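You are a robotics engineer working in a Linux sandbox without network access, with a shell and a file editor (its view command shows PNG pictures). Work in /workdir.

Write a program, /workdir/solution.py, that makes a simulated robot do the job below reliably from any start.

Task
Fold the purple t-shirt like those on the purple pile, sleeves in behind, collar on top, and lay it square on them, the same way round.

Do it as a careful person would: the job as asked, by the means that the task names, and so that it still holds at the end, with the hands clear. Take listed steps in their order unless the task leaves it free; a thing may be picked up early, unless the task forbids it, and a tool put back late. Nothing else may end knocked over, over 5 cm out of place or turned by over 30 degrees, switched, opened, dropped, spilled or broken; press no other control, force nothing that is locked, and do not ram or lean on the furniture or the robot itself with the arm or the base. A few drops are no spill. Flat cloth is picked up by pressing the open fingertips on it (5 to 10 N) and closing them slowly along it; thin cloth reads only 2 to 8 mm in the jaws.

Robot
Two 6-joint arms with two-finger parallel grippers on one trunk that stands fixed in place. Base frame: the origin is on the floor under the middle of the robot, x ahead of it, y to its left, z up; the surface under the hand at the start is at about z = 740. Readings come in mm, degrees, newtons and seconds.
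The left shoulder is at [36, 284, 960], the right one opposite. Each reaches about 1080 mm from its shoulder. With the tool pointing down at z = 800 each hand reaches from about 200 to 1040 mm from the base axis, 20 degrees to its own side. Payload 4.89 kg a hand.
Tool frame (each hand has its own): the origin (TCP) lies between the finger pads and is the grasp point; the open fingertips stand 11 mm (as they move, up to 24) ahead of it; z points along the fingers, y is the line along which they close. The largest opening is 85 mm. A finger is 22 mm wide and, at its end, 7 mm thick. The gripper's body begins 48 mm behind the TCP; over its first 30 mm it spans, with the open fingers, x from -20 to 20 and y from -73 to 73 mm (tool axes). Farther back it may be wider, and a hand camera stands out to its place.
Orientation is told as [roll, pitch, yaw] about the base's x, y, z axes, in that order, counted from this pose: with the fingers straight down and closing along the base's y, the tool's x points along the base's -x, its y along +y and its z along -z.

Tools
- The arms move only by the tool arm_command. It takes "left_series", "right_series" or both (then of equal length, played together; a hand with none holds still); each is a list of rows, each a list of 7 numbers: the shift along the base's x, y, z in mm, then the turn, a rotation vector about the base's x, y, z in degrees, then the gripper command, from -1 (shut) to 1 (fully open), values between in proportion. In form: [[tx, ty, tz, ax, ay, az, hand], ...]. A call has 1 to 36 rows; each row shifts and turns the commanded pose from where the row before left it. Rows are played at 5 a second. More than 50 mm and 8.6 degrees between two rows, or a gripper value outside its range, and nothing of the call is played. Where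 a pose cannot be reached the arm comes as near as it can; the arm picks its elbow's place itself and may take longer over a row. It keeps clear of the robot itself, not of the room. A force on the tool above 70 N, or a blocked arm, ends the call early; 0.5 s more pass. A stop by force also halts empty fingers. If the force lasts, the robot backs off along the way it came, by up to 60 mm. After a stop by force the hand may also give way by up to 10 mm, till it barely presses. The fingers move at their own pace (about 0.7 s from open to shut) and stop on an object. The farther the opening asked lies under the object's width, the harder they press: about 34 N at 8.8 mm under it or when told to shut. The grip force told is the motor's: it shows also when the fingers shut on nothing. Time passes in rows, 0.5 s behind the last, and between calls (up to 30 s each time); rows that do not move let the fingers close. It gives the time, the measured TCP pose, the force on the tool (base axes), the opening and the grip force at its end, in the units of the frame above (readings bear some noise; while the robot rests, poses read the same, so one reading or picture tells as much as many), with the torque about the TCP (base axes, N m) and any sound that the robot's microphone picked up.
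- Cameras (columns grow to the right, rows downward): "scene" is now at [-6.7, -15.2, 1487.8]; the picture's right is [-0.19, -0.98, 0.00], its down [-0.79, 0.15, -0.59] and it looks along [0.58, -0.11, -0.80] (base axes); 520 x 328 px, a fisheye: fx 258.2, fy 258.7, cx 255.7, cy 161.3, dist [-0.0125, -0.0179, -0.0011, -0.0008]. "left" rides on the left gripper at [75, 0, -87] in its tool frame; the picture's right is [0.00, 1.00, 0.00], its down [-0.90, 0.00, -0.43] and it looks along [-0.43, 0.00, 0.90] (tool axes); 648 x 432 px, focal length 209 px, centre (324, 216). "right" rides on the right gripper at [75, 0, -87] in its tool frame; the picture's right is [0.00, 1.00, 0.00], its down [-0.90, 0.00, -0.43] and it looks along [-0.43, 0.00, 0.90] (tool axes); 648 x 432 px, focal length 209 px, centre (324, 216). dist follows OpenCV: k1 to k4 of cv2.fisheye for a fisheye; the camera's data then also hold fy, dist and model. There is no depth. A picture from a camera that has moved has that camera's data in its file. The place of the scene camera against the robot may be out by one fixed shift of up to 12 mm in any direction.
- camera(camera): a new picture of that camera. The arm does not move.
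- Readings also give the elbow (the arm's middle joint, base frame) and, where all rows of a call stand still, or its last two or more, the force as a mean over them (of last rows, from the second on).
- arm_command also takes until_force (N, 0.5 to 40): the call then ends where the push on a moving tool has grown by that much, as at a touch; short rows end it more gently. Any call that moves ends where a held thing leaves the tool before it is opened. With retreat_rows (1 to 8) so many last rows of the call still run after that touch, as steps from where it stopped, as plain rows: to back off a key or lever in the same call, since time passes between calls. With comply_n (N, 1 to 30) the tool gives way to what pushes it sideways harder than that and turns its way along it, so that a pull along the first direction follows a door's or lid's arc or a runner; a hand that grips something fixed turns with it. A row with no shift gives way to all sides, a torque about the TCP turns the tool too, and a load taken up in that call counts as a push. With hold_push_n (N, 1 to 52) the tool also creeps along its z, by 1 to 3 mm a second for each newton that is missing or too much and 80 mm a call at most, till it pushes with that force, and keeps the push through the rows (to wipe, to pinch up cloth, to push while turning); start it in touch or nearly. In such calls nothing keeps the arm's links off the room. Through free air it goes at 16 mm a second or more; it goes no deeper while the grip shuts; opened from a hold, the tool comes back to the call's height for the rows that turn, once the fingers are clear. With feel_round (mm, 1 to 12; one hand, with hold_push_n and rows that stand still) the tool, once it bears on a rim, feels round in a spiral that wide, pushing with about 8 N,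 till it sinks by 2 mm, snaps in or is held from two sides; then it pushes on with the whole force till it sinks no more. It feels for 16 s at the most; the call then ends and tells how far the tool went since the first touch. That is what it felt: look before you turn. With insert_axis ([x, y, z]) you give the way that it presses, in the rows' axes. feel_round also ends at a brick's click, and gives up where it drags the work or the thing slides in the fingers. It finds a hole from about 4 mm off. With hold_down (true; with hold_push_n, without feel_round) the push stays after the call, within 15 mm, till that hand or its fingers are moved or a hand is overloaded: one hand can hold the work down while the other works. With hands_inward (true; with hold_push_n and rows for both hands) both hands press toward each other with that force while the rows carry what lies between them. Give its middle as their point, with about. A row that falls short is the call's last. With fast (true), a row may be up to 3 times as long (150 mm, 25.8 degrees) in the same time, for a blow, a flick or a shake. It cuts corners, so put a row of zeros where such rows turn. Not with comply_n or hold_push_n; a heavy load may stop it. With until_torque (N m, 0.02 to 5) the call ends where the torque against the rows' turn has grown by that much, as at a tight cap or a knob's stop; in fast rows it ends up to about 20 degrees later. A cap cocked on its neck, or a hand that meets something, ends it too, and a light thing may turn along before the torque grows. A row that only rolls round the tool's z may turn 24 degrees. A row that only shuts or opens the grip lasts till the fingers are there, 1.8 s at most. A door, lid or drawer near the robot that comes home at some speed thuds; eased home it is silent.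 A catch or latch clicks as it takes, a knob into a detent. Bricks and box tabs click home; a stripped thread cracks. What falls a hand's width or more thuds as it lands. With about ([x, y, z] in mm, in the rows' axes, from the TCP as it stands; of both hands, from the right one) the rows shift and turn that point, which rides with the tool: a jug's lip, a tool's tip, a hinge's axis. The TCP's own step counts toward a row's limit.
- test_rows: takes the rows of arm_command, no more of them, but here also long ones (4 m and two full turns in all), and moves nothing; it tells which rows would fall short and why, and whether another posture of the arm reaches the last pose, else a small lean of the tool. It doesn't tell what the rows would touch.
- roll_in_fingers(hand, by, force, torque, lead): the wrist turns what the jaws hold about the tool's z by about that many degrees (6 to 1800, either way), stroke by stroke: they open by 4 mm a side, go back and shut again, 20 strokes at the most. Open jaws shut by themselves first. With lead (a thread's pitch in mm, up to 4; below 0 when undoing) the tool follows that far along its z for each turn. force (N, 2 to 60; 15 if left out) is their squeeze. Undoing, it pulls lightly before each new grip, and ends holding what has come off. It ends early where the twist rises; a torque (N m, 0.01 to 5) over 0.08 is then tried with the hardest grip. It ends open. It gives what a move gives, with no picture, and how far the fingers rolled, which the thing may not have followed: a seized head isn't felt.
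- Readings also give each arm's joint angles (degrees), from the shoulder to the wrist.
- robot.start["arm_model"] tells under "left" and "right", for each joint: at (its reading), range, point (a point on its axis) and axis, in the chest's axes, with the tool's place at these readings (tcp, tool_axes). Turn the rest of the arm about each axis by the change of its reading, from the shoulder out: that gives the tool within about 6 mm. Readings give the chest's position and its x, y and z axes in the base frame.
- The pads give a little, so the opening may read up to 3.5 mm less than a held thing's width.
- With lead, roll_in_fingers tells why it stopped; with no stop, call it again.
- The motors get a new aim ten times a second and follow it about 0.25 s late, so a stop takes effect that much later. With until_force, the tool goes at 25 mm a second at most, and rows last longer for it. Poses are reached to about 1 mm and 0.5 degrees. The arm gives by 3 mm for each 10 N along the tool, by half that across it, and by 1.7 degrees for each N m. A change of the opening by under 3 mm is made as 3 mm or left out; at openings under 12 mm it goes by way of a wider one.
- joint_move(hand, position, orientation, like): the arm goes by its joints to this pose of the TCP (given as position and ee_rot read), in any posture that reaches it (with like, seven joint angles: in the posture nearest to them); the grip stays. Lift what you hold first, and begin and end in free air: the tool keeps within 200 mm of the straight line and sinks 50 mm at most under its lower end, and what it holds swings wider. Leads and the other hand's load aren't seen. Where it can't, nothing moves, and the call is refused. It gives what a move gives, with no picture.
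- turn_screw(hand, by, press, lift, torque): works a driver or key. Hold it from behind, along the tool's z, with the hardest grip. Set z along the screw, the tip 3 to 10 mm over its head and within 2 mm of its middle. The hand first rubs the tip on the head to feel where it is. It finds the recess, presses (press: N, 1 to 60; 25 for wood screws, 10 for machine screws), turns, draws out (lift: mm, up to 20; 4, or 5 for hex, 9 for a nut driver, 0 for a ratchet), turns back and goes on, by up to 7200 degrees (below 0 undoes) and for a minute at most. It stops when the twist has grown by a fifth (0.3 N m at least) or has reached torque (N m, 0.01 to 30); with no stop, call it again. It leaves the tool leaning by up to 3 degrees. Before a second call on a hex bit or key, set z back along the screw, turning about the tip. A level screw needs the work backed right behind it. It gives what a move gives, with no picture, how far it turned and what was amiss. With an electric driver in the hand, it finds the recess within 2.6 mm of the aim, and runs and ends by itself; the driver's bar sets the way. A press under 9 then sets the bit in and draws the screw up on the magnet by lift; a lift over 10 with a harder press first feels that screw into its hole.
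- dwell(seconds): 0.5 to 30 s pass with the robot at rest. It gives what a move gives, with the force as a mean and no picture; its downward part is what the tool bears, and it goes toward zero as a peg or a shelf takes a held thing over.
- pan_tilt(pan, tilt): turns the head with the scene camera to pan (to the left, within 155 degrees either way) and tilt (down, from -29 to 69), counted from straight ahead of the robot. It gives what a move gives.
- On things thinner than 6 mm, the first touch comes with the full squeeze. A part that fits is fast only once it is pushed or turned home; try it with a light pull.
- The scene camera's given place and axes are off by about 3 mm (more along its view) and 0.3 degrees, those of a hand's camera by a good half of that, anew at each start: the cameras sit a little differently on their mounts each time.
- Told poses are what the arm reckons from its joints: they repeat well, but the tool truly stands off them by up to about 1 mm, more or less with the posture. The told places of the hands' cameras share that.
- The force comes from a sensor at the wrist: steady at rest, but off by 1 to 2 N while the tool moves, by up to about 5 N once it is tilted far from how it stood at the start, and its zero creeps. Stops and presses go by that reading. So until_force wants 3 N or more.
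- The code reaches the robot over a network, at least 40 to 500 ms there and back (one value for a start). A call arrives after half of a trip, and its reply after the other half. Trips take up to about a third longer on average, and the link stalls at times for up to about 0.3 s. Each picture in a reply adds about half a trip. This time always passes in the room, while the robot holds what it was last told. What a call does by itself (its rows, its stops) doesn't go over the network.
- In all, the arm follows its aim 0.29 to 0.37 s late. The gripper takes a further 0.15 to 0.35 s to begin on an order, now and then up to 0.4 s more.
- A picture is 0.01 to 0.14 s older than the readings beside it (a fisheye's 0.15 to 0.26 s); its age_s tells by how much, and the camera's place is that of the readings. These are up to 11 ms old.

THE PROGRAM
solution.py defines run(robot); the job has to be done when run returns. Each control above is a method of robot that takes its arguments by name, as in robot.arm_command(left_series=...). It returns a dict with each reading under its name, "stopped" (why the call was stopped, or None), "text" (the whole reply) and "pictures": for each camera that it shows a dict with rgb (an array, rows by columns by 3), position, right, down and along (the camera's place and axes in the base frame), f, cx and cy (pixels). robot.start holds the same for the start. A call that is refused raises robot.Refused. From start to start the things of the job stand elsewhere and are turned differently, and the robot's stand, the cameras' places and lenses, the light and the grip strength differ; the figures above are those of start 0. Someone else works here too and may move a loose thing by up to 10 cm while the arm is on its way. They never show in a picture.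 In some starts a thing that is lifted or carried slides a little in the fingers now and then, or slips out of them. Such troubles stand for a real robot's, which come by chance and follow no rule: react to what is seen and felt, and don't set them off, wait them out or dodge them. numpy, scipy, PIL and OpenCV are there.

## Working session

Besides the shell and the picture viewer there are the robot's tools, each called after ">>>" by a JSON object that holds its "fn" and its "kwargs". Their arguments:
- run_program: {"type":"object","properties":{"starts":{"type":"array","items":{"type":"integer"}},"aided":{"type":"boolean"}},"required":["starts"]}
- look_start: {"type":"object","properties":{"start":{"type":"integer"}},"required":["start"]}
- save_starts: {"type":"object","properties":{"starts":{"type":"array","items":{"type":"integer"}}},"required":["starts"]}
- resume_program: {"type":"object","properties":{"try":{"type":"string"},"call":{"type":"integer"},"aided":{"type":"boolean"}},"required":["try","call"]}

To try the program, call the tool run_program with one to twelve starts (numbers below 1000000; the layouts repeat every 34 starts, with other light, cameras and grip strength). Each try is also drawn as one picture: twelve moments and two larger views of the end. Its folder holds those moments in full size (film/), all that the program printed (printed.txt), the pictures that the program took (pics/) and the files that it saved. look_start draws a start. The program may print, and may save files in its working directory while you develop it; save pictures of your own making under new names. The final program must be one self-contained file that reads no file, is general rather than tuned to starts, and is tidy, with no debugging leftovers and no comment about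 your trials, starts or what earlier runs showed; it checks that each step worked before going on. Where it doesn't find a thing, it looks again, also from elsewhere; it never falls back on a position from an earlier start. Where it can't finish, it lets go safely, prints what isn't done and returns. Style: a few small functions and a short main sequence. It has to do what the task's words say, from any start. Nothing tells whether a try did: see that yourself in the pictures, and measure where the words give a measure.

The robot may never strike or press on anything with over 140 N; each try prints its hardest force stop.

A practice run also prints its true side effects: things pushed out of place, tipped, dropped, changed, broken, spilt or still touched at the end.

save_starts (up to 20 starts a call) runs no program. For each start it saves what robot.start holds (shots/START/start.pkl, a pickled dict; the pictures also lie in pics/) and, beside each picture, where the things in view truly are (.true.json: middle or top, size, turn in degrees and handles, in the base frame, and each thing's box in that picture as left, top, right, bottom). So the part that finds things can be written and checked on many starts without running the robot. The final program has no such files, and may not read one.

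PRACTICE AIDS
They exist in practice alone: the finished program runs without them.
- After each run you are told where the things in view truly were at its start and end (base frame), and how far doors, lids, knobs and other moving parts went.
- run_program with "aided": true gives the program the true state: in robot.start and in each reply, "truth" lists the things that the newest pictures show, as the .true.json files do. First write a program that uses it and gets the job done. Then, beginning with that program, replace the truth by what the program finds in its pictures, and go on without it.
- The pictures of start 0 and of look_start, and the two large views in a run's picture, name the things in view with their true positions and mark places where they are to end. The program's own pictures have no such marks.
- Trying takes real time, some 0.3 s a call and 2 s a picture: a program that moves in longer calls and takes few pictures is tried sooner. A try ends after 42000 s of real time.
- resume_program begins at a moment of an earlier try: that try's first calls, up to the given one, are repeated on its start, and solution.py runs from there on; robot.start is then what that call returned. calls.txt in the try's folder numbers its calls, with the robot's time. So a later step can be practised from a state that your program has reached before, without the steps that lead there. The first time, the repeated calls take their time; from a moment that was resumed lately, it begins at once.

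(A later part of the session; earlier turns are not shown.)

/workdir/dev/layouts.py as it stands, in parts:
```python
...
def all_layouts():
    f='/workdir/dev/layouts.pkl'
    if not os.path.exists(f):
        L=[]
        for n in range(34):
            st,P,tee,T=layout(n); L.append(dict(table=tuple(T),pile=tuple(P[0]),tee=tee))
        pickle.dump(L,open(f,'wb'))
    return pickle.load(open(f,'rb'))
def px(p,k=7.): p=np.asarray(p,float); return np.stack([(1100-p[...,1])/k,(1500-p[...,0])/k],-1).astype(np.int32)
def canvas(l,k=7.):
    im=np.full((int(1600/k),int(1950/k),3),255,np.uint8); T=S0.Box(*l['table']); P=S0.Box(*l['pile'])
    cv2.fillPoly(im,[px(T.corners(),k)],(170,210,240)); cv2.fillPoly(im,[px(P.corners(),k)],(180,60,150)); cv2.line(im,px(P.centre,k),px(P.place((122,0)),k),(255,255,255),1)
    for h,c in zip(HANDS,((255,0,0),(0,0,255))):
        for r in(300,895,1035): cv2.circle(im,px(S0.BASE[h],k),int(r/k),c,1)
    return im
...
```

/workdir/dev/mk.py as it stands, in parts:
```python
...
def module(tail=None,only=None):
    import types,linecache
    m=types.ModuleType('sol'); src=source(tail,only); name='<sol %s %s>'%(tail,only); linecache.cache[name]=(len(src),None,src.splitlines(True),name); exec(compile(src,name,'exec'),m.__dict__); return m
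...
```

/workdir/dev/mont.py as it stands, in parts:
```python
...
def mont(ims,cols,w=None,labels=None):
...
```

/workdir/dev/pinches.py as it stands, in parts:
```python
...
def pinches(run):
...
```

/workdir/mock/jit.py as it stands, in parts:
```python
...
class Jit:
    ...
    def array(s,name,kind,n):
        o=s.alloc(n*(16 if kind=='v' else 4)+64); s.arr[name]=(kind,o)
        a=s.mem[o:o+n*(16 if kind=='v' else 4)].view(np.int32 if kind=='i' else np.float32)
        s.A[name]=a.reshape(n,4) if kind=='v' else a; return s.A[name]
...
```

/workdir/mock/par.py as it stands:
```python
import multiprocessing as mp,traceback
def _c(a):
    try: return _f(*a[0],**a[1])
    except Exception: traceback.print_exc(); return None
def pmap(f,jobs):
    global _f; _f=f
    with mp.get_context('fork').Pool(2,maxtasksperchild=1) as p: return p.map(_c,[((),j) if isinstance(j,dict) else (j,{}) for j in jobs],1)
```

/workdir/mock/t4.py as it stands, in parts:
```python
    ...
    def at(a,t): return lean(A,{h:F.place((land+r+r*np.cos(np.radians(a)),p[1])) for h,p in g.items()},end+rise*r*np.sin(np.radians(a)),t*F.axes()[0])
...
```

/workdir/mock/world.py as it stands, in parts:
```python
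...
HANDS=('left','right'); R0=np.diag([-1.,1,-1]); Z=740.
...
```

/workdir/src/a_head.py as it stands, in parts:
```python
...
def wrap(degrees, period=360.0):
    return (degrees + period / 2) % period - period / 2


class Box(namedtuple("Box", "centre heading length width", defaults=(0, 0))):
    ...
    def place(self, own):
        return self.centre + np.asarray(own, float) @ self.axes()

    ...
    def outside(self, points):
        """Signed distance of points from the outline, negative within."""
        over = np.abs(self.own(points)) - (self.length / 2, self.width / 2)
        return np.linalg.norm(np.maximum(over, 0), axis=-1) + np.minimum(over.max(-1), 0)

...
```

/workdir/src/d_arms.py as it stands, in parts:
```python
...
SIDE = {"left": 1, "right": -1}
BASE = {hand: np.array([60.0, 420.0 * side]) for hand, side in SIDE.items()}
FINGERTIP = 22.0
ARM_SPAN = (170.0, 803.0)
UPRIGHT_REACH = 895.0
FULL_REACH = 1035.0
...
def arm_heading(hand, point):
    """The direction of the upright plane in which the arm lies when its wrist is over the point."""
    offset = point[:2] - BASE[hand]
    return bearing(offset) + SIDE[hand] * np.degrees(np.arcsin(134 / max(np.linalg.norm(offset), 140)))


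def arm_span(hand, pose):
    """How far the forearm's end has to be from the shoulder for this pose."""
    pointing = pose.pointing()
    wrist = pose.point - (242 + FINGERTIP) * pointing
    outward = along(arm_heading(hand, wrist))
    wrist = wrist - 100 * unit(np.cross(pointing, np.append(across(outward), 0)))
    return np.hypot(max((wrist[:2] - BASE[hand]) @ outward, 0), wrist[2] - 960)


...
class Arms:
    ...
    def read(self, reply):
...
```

```bash
cd /workdir
cat > src/e_plan.py <<'E'


# ---------------------------------------------------------------- where to work

TOO_AWKWARD = 8.0
GIRTH = np.array([105, 105, 135, 100, 70, 70, 70, 70], np.float32)


def strain(hand, spots, reach=FULL_REACH):
    """How awkward it is for the hand to reach the spots: nothing when near, a lot when it cannot."""
    distance = np.linalg.norm(spots - BASE[hand], axis=-1)
    return ((np.maximum(distance - reach + 160, 0) / 160) ** 2 + np.maximum(distance - reach, 0) / 2
            + np.maximum(330 - distance, 0) / 20)


def skeleton(hand, spots, height):
    """Points along the arm, from the shoulder to the gripper, with the hand over the spots."""
    offset = ((spots - BASE[hand]) @ (1, 1j)).astype(np.complex64)
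    distance = np.maximum(np.abs(offset), 250)
    outward = offset / distance * np.exp(1j * SIDE[hand] * np.arcsin(WRIST_OFFSET / distance))
    tip = np.sqrt(distance ** 2 - WRIST_OFFSET ** 2) + 1j * np.float32(TABLE_Z + height - SHOULDER_Z)
    wrist = tip - 100 + 1j * np.float32(HAND_LENGTH)
    span = np.minimum(np.abs(wrist), ARM_SPAN[1])
    wrist = wrist / np.abs(wrist) * span
    elbow = UPPER_ARM * wrist / span * np.exp(1j * np.arccos((UPPER_ARM ** 2 + span ** 2 - FOREARM ** 2) / (2 * UPPER_ARM * span)))
    in_plane = np.stack([elbow / 3, elbow * 2 / 3, elbow, (elbow + wrist) / 2, wrist, wrist, wrist + 100, (wrist + 100 + tip) / 2], -1)
    inward = np.float32([1, 1, 1, 0, 0, 1, 1, 1]) * WRIST_OFFSET * SIDE[hand]
    return np.complex64(BASE[hand] @ (1, 1j)) + outward[..., None] * (in_plane.real - 1j * inward), in_plane.imag


def clearance(left, right, height=0):
    """The gap between the arms with their hands over these spots."""
    (a, a_up), (b, b_up) = skeleton("left", left, height), skeleton("right", right, height)
    gaps = np.hypot(np.abs(a[..., None] - b[..., None, :]), a_up[..., None] - b_up[..., None, :])
    return (gaps - GIRTH[:, None] - GIRTH).min((-1, -2))


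def pair_strain(left, right, height=0, reach=FULL_REACH):
    """The same for both hands at once, which also have to keep clear of each other's arms."""
    gap = clearance(left, right, height)
    return (strain("left", left, reach) + strain("right", right, reach)
            + (np.maximum(25 - gap, 0) / 25) ** 2 + np.maximum(-gap, 0) / 2)


def either_way(first, second):
    return np.minimum(pair_strain(first, second), pair_strain(second, first))


def hands_for(first, second):
    """The hands that take two spots, shared out the easier way."""
    return HANDS if pair_strain(first, second) <= pair_strain(second, first) else HANDS[::-1]


class Bench:
    """The table and the pile on it."""

    def __init__(self, table, pile):
        self.table, self.pile = table, pile
        own = np.mgrid[-table.length / 2:table.length / 2:25, -table.width / 2:table.width / 2:25]
        spots = table.place(own.reshape(2, -1).T)
        self.spots = spots[np.minimum(strain("left", spots), strain("right", spots)) < 30]

    def crowding(self, spots):
        """The cost of cloth lying at the spots: nothing when well on the table and clear of the pile."""
        clear = np.minimum(-self.table.outside(spots) - 15, self.pile.outside(spots) - 35)
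        return (np.clip(60 - clear, 0, 60) / 60) ** 2 + np.maximum(-clear, 0) / 10

    def cover(self, at, lengthwise, crosswise):
        """The cost of cloth covering a rectangle of own coordinates."""
        return sum(self.crowding(at(a, b)) for a in np.linspace(*lengthwise, 3) for b in np.linspace(*crosswise, 3))

    def best(self, headings, cost):
        """The least cost and its frame; cost gets a heading and a function that places own coordinates."""
        found = []
        for heading in headings:
            costs = cost(heading, lambda *own: Box(self.spots, heading).place(own))
            found.append((costs.min(), Box(self.spots[costs.argmin()], heading)))
        return min(found, key=lambda entry: entry[0])
E
python3 - <<'E'
import re
s=open('/workdir/src/d_arms.py').read()
s=s.replace('FINGERTIP = 22.0\n','SHOULDER_Z, UPPER_ARM, FOREARM, WRIST_OFFSET, HAND_LENGTH, FINGERTIP = 960.0, 425.0, 392.0, 134.0, 264.0, 22.0\n')
s=s.replace('np.arcsin(134 /','np.arcsin(WRIST_OFFSET /').replace('(242 + FINGERTIP)','HAND_LENGTH').replace('wrist[2] - 960','wrist[2] - SHOULDER_Z')
open('/workdir/src/d_arms.py','w').write(s)
E
cat > /tmp/feas.py <<'E'
import sys;sys.path[:0]=['/workdir/dev','/workdir/mock']
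from layouts import *
from par import pmap
import time
S=mk.module(only='abcde'); globals().update({k:v for k,v in vars(S).items() if k[0]!='_'})
print(clearance(np.array([608,532.]),np.array([345,258.]),440),clearance(np.array([500,82.]),np.array([500,-82.])),clearance(np.array([500,0.]),np.array([664,0.])))
def plan(B,shoulder_hand,s):
    def cost(hd,at):
        pr=lambda sh,hem,**k:pair_strain(*((at(*sh),at(*hem)) if shoulder_hand=='left' else (at(*hem),at(*sh))),**k)
        two=lambda a:pair_strain(at(a,-82),at(a,82))
        return (pr((412,-s*104),(14,-s*104))+pr((412,s*240),(14,s*240),height=350)
          +np.minimum(*[sum(pair_strain(*[at(*a),at(*b)][::k]) for a,b in(((350,s*245),(15,s*155)),((350,-s*30),(15,s*55)))) for k in(1,-1)])
          +two(425)+2*two(20)+B.cover(at,(0,445),(-s*104,s*169))+B.crowding(at(360,s*256))+(wrap(hd+180-B.pile.heading)/120)**2)
    return B.best(range(0,360,10),cost)
def one(n):
    l=all_layouts()[n]; B=Bench(Box(*l['table']),Box(*l['pile'])); t=time.time(); im=canvas(l); o=[]
    for h in HANDS:
        for s in(1,-1):
            c,F=plan(B,h,s); o.append('%s%+d %5.1f h%3d'%(h[0],s,c,F.heading))
            cv2.polylines(im,[px(F.place([(0,-s*104),(0,s*169),(275,s*169),(360,s*256),(440,s*60),(430,-s*104)]))],True,{('left',1):(255,0,0),('left',-1):(255,200,0),('right',1):(0,0,255),('right',-1):(0,140,0)}[h,s],1)
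    print(n,' | '.join(o),round(time.time()-t,1),flush=True); return im
R=pmap(one,[(n,) for n in range(34)]); cv2.imwrite('/tmp/m.png',mont(R,7,None,range(34)))
E
rm -f /tmp/m.png; python3 /tmp/feas.py | sort -n
```

```text
-6.4214935 24.000061 -56.296104
0 l+1   0.2 h160 | l-1   0.3 h170 | r+1   0.0 h190 | r-1   0.5 h220 8.2
1 l+1  13.7 h150 | l-1   8.6 h140 | r+1  15.1 h220 | r-1  14.7 h200 3.4
2 l+1   1.0 h170 | l-1   1.4 h160 | r+1   1.9 h190 | r-1   4.7 h230 3.9
3 l+1   2.8 h150 | l-1   3.9 h140 | r+1   3.9 h210 | r-1   2.8 h210 3.8
4 l+1   0.3 h160 | l-1   0.6 h150 | r+1   0.6 h180 | r-1   2.3 h230 3.1
5 l+1   0.6 h160 | l-1   1.2 h170 | r+1   0.8 h190 | r-1   2.6 h230 3.7
6 l+1  17.3 h140 | l-1  17.2 h150 | r+1  20.5 h220 | r-1  18.8 h210 1.9
7 l+1   3.5 h150 | l-1  10.1 h160 | r+1   8.0 h210 | r-1   6.6 h210 3.9
8 l+1   0.5 h160 | l-1   0.9 h160 | r+1   1.5 h190 | r-1   3.0 h230 8.7
9 l+1   1.0 h170 | l-1   1.8 h160 | r+1   3.2 h240 | r-1   7.7 h230 5.0
10 l+1   0.8 h160 | l-1   1.2 h160 | r+1   1.9 h220 | r-1   3.1 h220 3.7
11 l+1   0.3 h160 | l-1   0.7 h150 | r+1   0.6 h190 | r-1   1.9 h220 3.5
12 l+1   5.7 h160 | l-1  13.9 h170 | r+1   3.7 h190 | r-1   4.4 h210 3.0
13 l+1  19.8 h140 | l-1  13.0 h140 | r+1  14.0 h210 | r-1  16.3 h210 2.2
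14 l+1   2.4 h150 | l-1   3.7 h140 | r+1   3.4 h210 | r-1   2.4 h210 5.3
15 l+1   0.8 h160 | l-1   1.3 h150 | r+1   1.0 h190 | r-1   3.1 h220 9.1
16 l+1   9.3 h160 | l-1  15.4 h160 | r+1   7.3 h190 | r-1  14.3 h220 5.0
17 l+1   0.2 h160 | l-1   0.1 h180 | r+1   0.0 h190 | r-1   0.4 h220 3.3
18 l+1   0.7 h160 | l-1   1.3 h160 | r+1   1.1 h190 | r-1   1.8 h220 3.1
19 l+1  19.8 h160 | l-1  15.4 h160 | r+1  18.0 h230 | r-1  19.7 h220 3.1
20 l+1   4.6 h160 | l-1  15.2 h160 | r+1   5.2 h200 | r-1   4.7 h210 2.9
21 l+1   0.8 h160 | l-1   1.7 h150 | r+1   1.3 h190 | r-1   2.8 h220 3.1
22 l+1   0.1 h150 | l-1   0.1 h180 | r+1   0.0 h190 | r-1   0.4 h220 3.2
23 l+1  15.8 h140 | l-1   9.8 h140 | r+1  17.8 h210 | r-1  15.0 h200 2.3
24 l+1   0.2 h150 | l-1   0.2 h180 | r+1   0.0 h190 | r-1   0.5 h220 3.9
25 l+1   0.3 h160 | l-1   0.3 h150 | r+1   0.7 h190 | r-1   1.7 h220 4.5
26 l+1   0.3 h160 | l-1   0.3 h160 | r+1   0.6 h200 | r-1   1.8 h230 8.9
27 l+1   1.2 h170 | l-1   3.0 h170 | r+1   2.2 h180 | r-1   6.0 h230 5.3
28 l+1  17.1 h150 | l-1  15.5 h140 | r+1  21.7 h220 | r-1  25.2 h200 2.7
29 l+1   3.2 h170 | l-1   1.6 h160 | r+1   3.2 h200 | r-1   4.9 h220 4.2
30 l+1   0.1 h160 | l-1   0.1 h180 | r+1   0.0 h190 | r-1   0.3 h220 3.6
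31 l+1   0.7 h160 | l-1   1.5 h160 | r+1   1.2 h200 | r-1   1.6 h210 3.0
32 l+1  51.5 h150 | l-1  44.3 h160 | r+1  46.8 h220 | r-1  47.7 h210 2.1
33 l+1   0.6 h160 | l-1   1.0 h150 | r+1   0.8 h190 | r-1   2.6 h220 3.4
```

View /tmp/m.png

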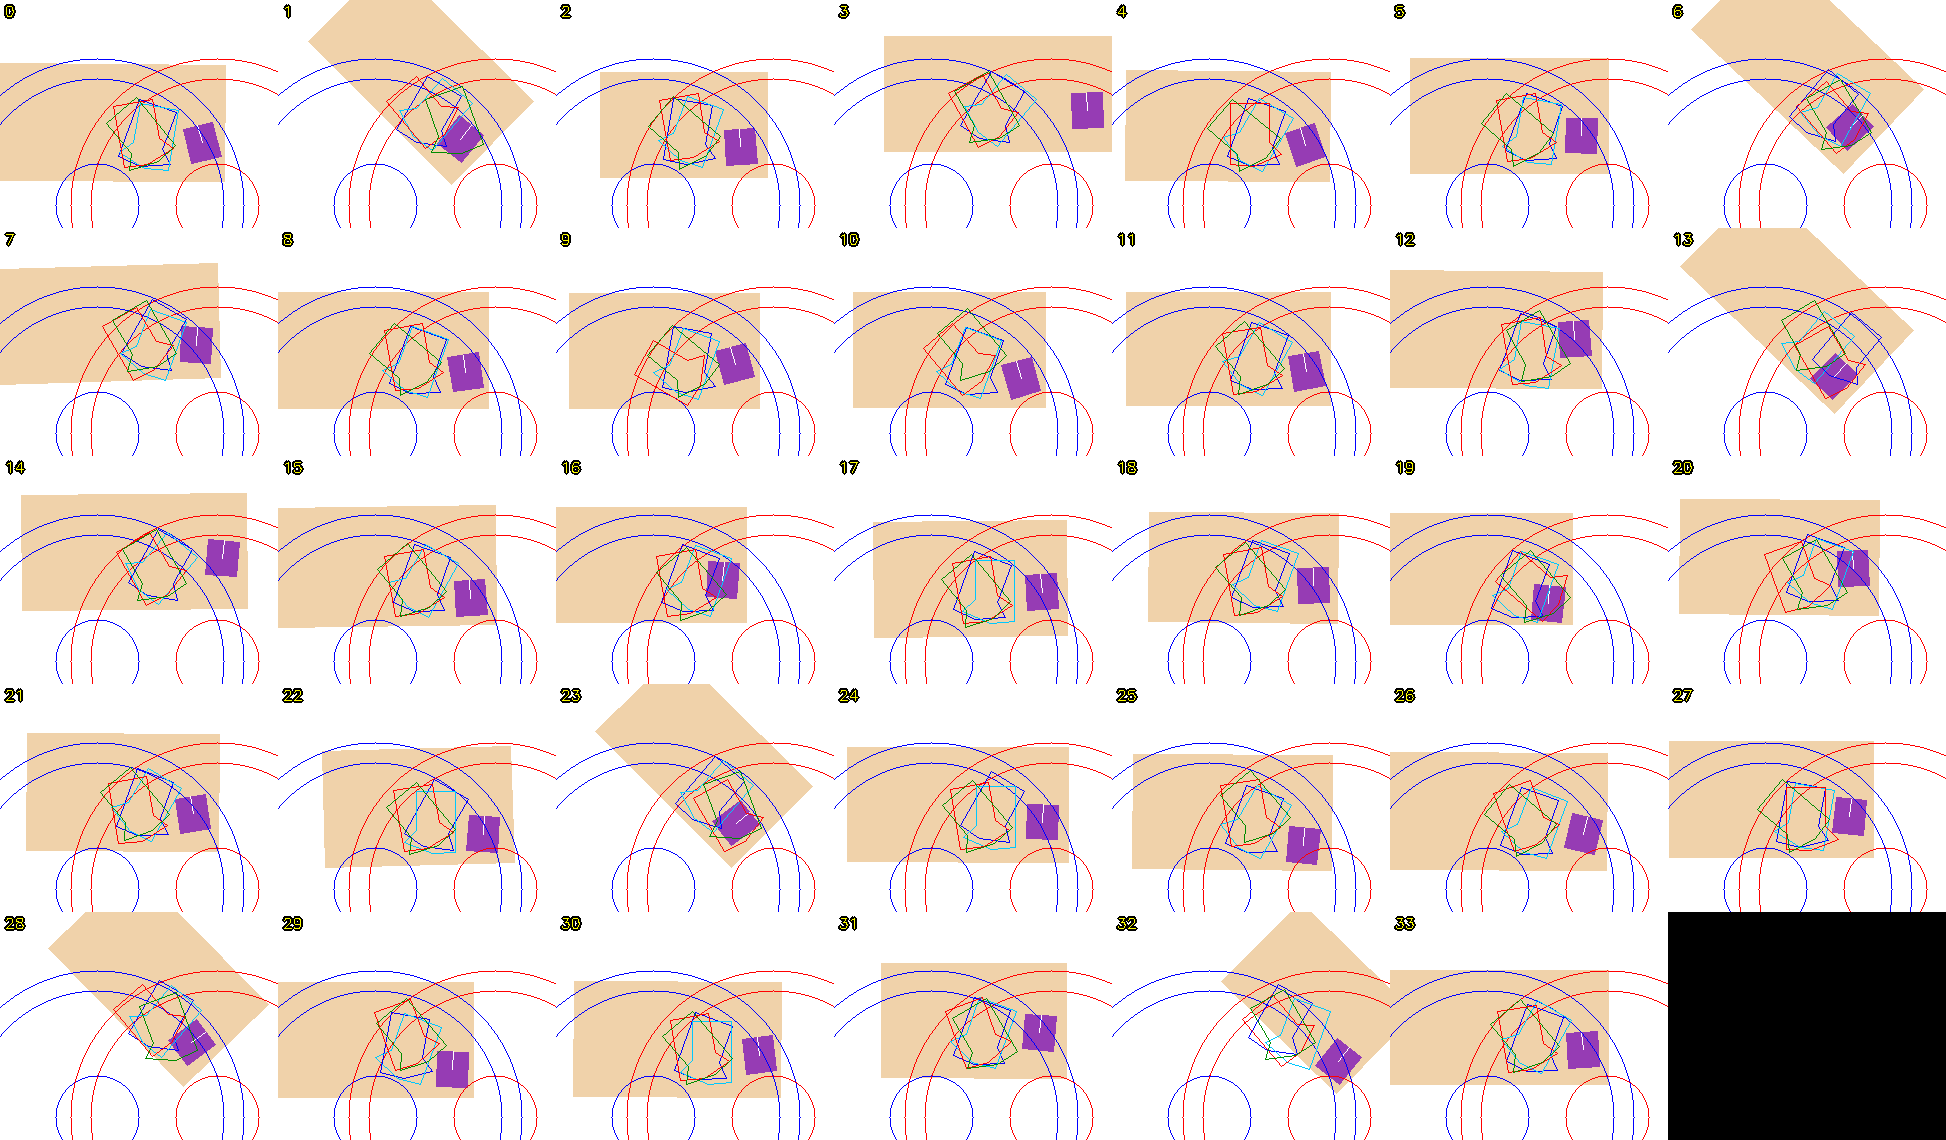

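```bash
cd /workdir; sed -i 's/^GIRTH = .*/GIRTH = np.array([105, 105, 145, 100, 55, 55, 60, 60], np.float32)/' src/e_plan.py; python3 - <<'E'
s=open('/tmp/feas.py').read()
s=s.replace("+two(425)+2*two(20)+","+two(425)+np.min([2*two(20+d)+d/200+(d>0)*pair_strain(at(350+d,-82),at(350+d,82),150)+B.cover(at,(d,d+235),(-104,104)) for d in(0,100,200,300)],0)+")
s=s.replace("B.cover(at,(0,445),(-s*104,s*169))+B.crowding(at(360,s*256))","2*B.cover(at,(0,445),(-s*104,s*169))+2*B.crowding(at(360,s*256))")
s=s.replace("B.best(range(0,360,10),cost)","B.best(range(110,290,10),cost)")
open('/tmp/feas.py','w').write(s)
E
rm -f /tmp/m.png; python3 /tmp/feas.py | sort -n
```

```text
-6.4214935 44.00006 -31.296104
0 l+1   0.2 h150 | l-1   0.4 h180 | r+1   0.0 h190 | r-1   0.6 h220 8.9
1 l+1  10.3 h130 | l-1  13.1 h130 | r+1   4.2 h230 | r-1   4.2 h230 3.3
2 l+1   0.5 h150 | l-1   1.9 h150 | r+1   1.1 h220 | r-1   1.4 h240 3.6
3 l+1   1.9 h140 | l-1   2.3 h130 | r+1   2.2 h230 | r-1   1.8 h220 3.9
4 l+1   0.2 h150 | l-1   0.9 h170 | r+1   0.3 h180 | r-1   1.1 h230 3.6
5 l+1   0.5 h150 | l-1   1.6 h170 | r+1   0.6 h190 | r-1   1.2 h230 3.7
6 l+1  17.0 h130 | l-1  44.4 h130 | r+1  20.5 h240 | r-1  13.9 h230 2.2
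7 l+1   3.8 h150 | l-1  22.5 h140 | r+1   2.3 h230 | r-1   2.0 h220 5.2
8 l+1   0.3 h150 | l-1   1.3 h170 | r+1   0.8 h190 | r-1   1.4 h240 9.7
9 l+1   0.7 h160 | l-1   5.2 h160 | r+1   1.2 h240 | r-1   2.2 h240 5.5
10 l+1   0.5 h160 | l-1   1.3 h150 | r+1   0.9 h220 | r-1   1.1 h230 3.9
11 l+1   0.3 h150 | l-1   1.0 h180 | r+1   0.1 h180 | r-1   1.0 h230 4.2
12 l+1  10.0 h160 | l-1  26.9 h140 | r+1   1.7 h220 | r-1   1.9 h230 4.3
13 l+1  17.0 h140 | l-1  15.3 h120 | r+1   3.7 h230 | r-1   3.7 h220 2.8
14 l+1   1.7 h150 | l-1   3.2 h130 | r+1   2.0 h230 | r-1   1.7 h220 5.3
15 l+1   0.6 h150 | l-1   1.8 h140 | r+1   0.9 h190 | r-1   1.2 h230 8.3
16 l+1  17.1 h150 | l-1  35.2 h110 | r+1   2.5 h220 | r-1   4.5 h250 5.6
17 l+1   0.2 h160 | l-1   0.1 h180 | r+1   0.0 h180 | r-1   0.3 h220 4.0
18 l+1   0.7 h160 | l-1   1.7 h160 | r+1   1.0 h220 | r-1   0.9 h220 3.7
19 l+1  11.1 h120 | l-1  30.4 h130 | r+1   3.0 h250 | r-1   4.1 h240 3.7
20 l+1   8.6 h160 | l-1  27.3 h140 | r+1   1.7 h230 | r-1   1.9 h230 3.2
21 l+1   0.8 h150 | l-1   3.1 h160 | r+1   1.1 h200 | r-1   1.2 h230 3.3
22 l+1   0.1 h150 | l-1   0.2 h180 | r+1   0.0 h180 | r-1   0.5 h220 3.6
23 l+1  11.9 h130 | l-1  17.0 h120 | r+1   5.9 h230 | r-1   5.4 h230 2.3
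24 l+1   0.1 h150 | l-1   0.2 h180 | r+1   0.0 h180 | r-1   0.5 h220 3.8
25 l+1   0.1 h150 | l-1   0.4 h150 | r+1   0.5 h190 | r-1   0.8 h220 3.5
26 l+1   0.1 h150 | l-1   0.4 h160 | r+1   0.4 h190 | r-1   0.9 h230 8.6
27 l+1   1.1 h160 | l-1   5.3 h170 | r+1   1.2 h220 | r-1   1.6 h240 5.4
28 l+1   9.5 h130 | l-1  26.1 h120 | r+1  27.8 h240 | r-1  15.8 h230 3.1
29 l+1   1.4 h160 | l-1   2.1 h150 | r+1   1.3 h220 | r-1   1.5 h230 3.9
30 l+1   0.1 h160 | l-1   0.2 h170 | r+1   0.0 h190 | r-1   0.3 h220 3.7
31 l+1   0.8 h150 | l-1   1.9 h140 | r+1   1.0 h230 | r-1   0.9 h220 3.3
32 l+1   5.3 h130 | l-1   5.1 h130 | r+1  64.3 h260 | r-1  24.7 h240 2.2
33 l+1   0.4 h150 | l-1   1.6 h170 | r+1   0.5 h190 | r-1   1.2 h230 3.7
```

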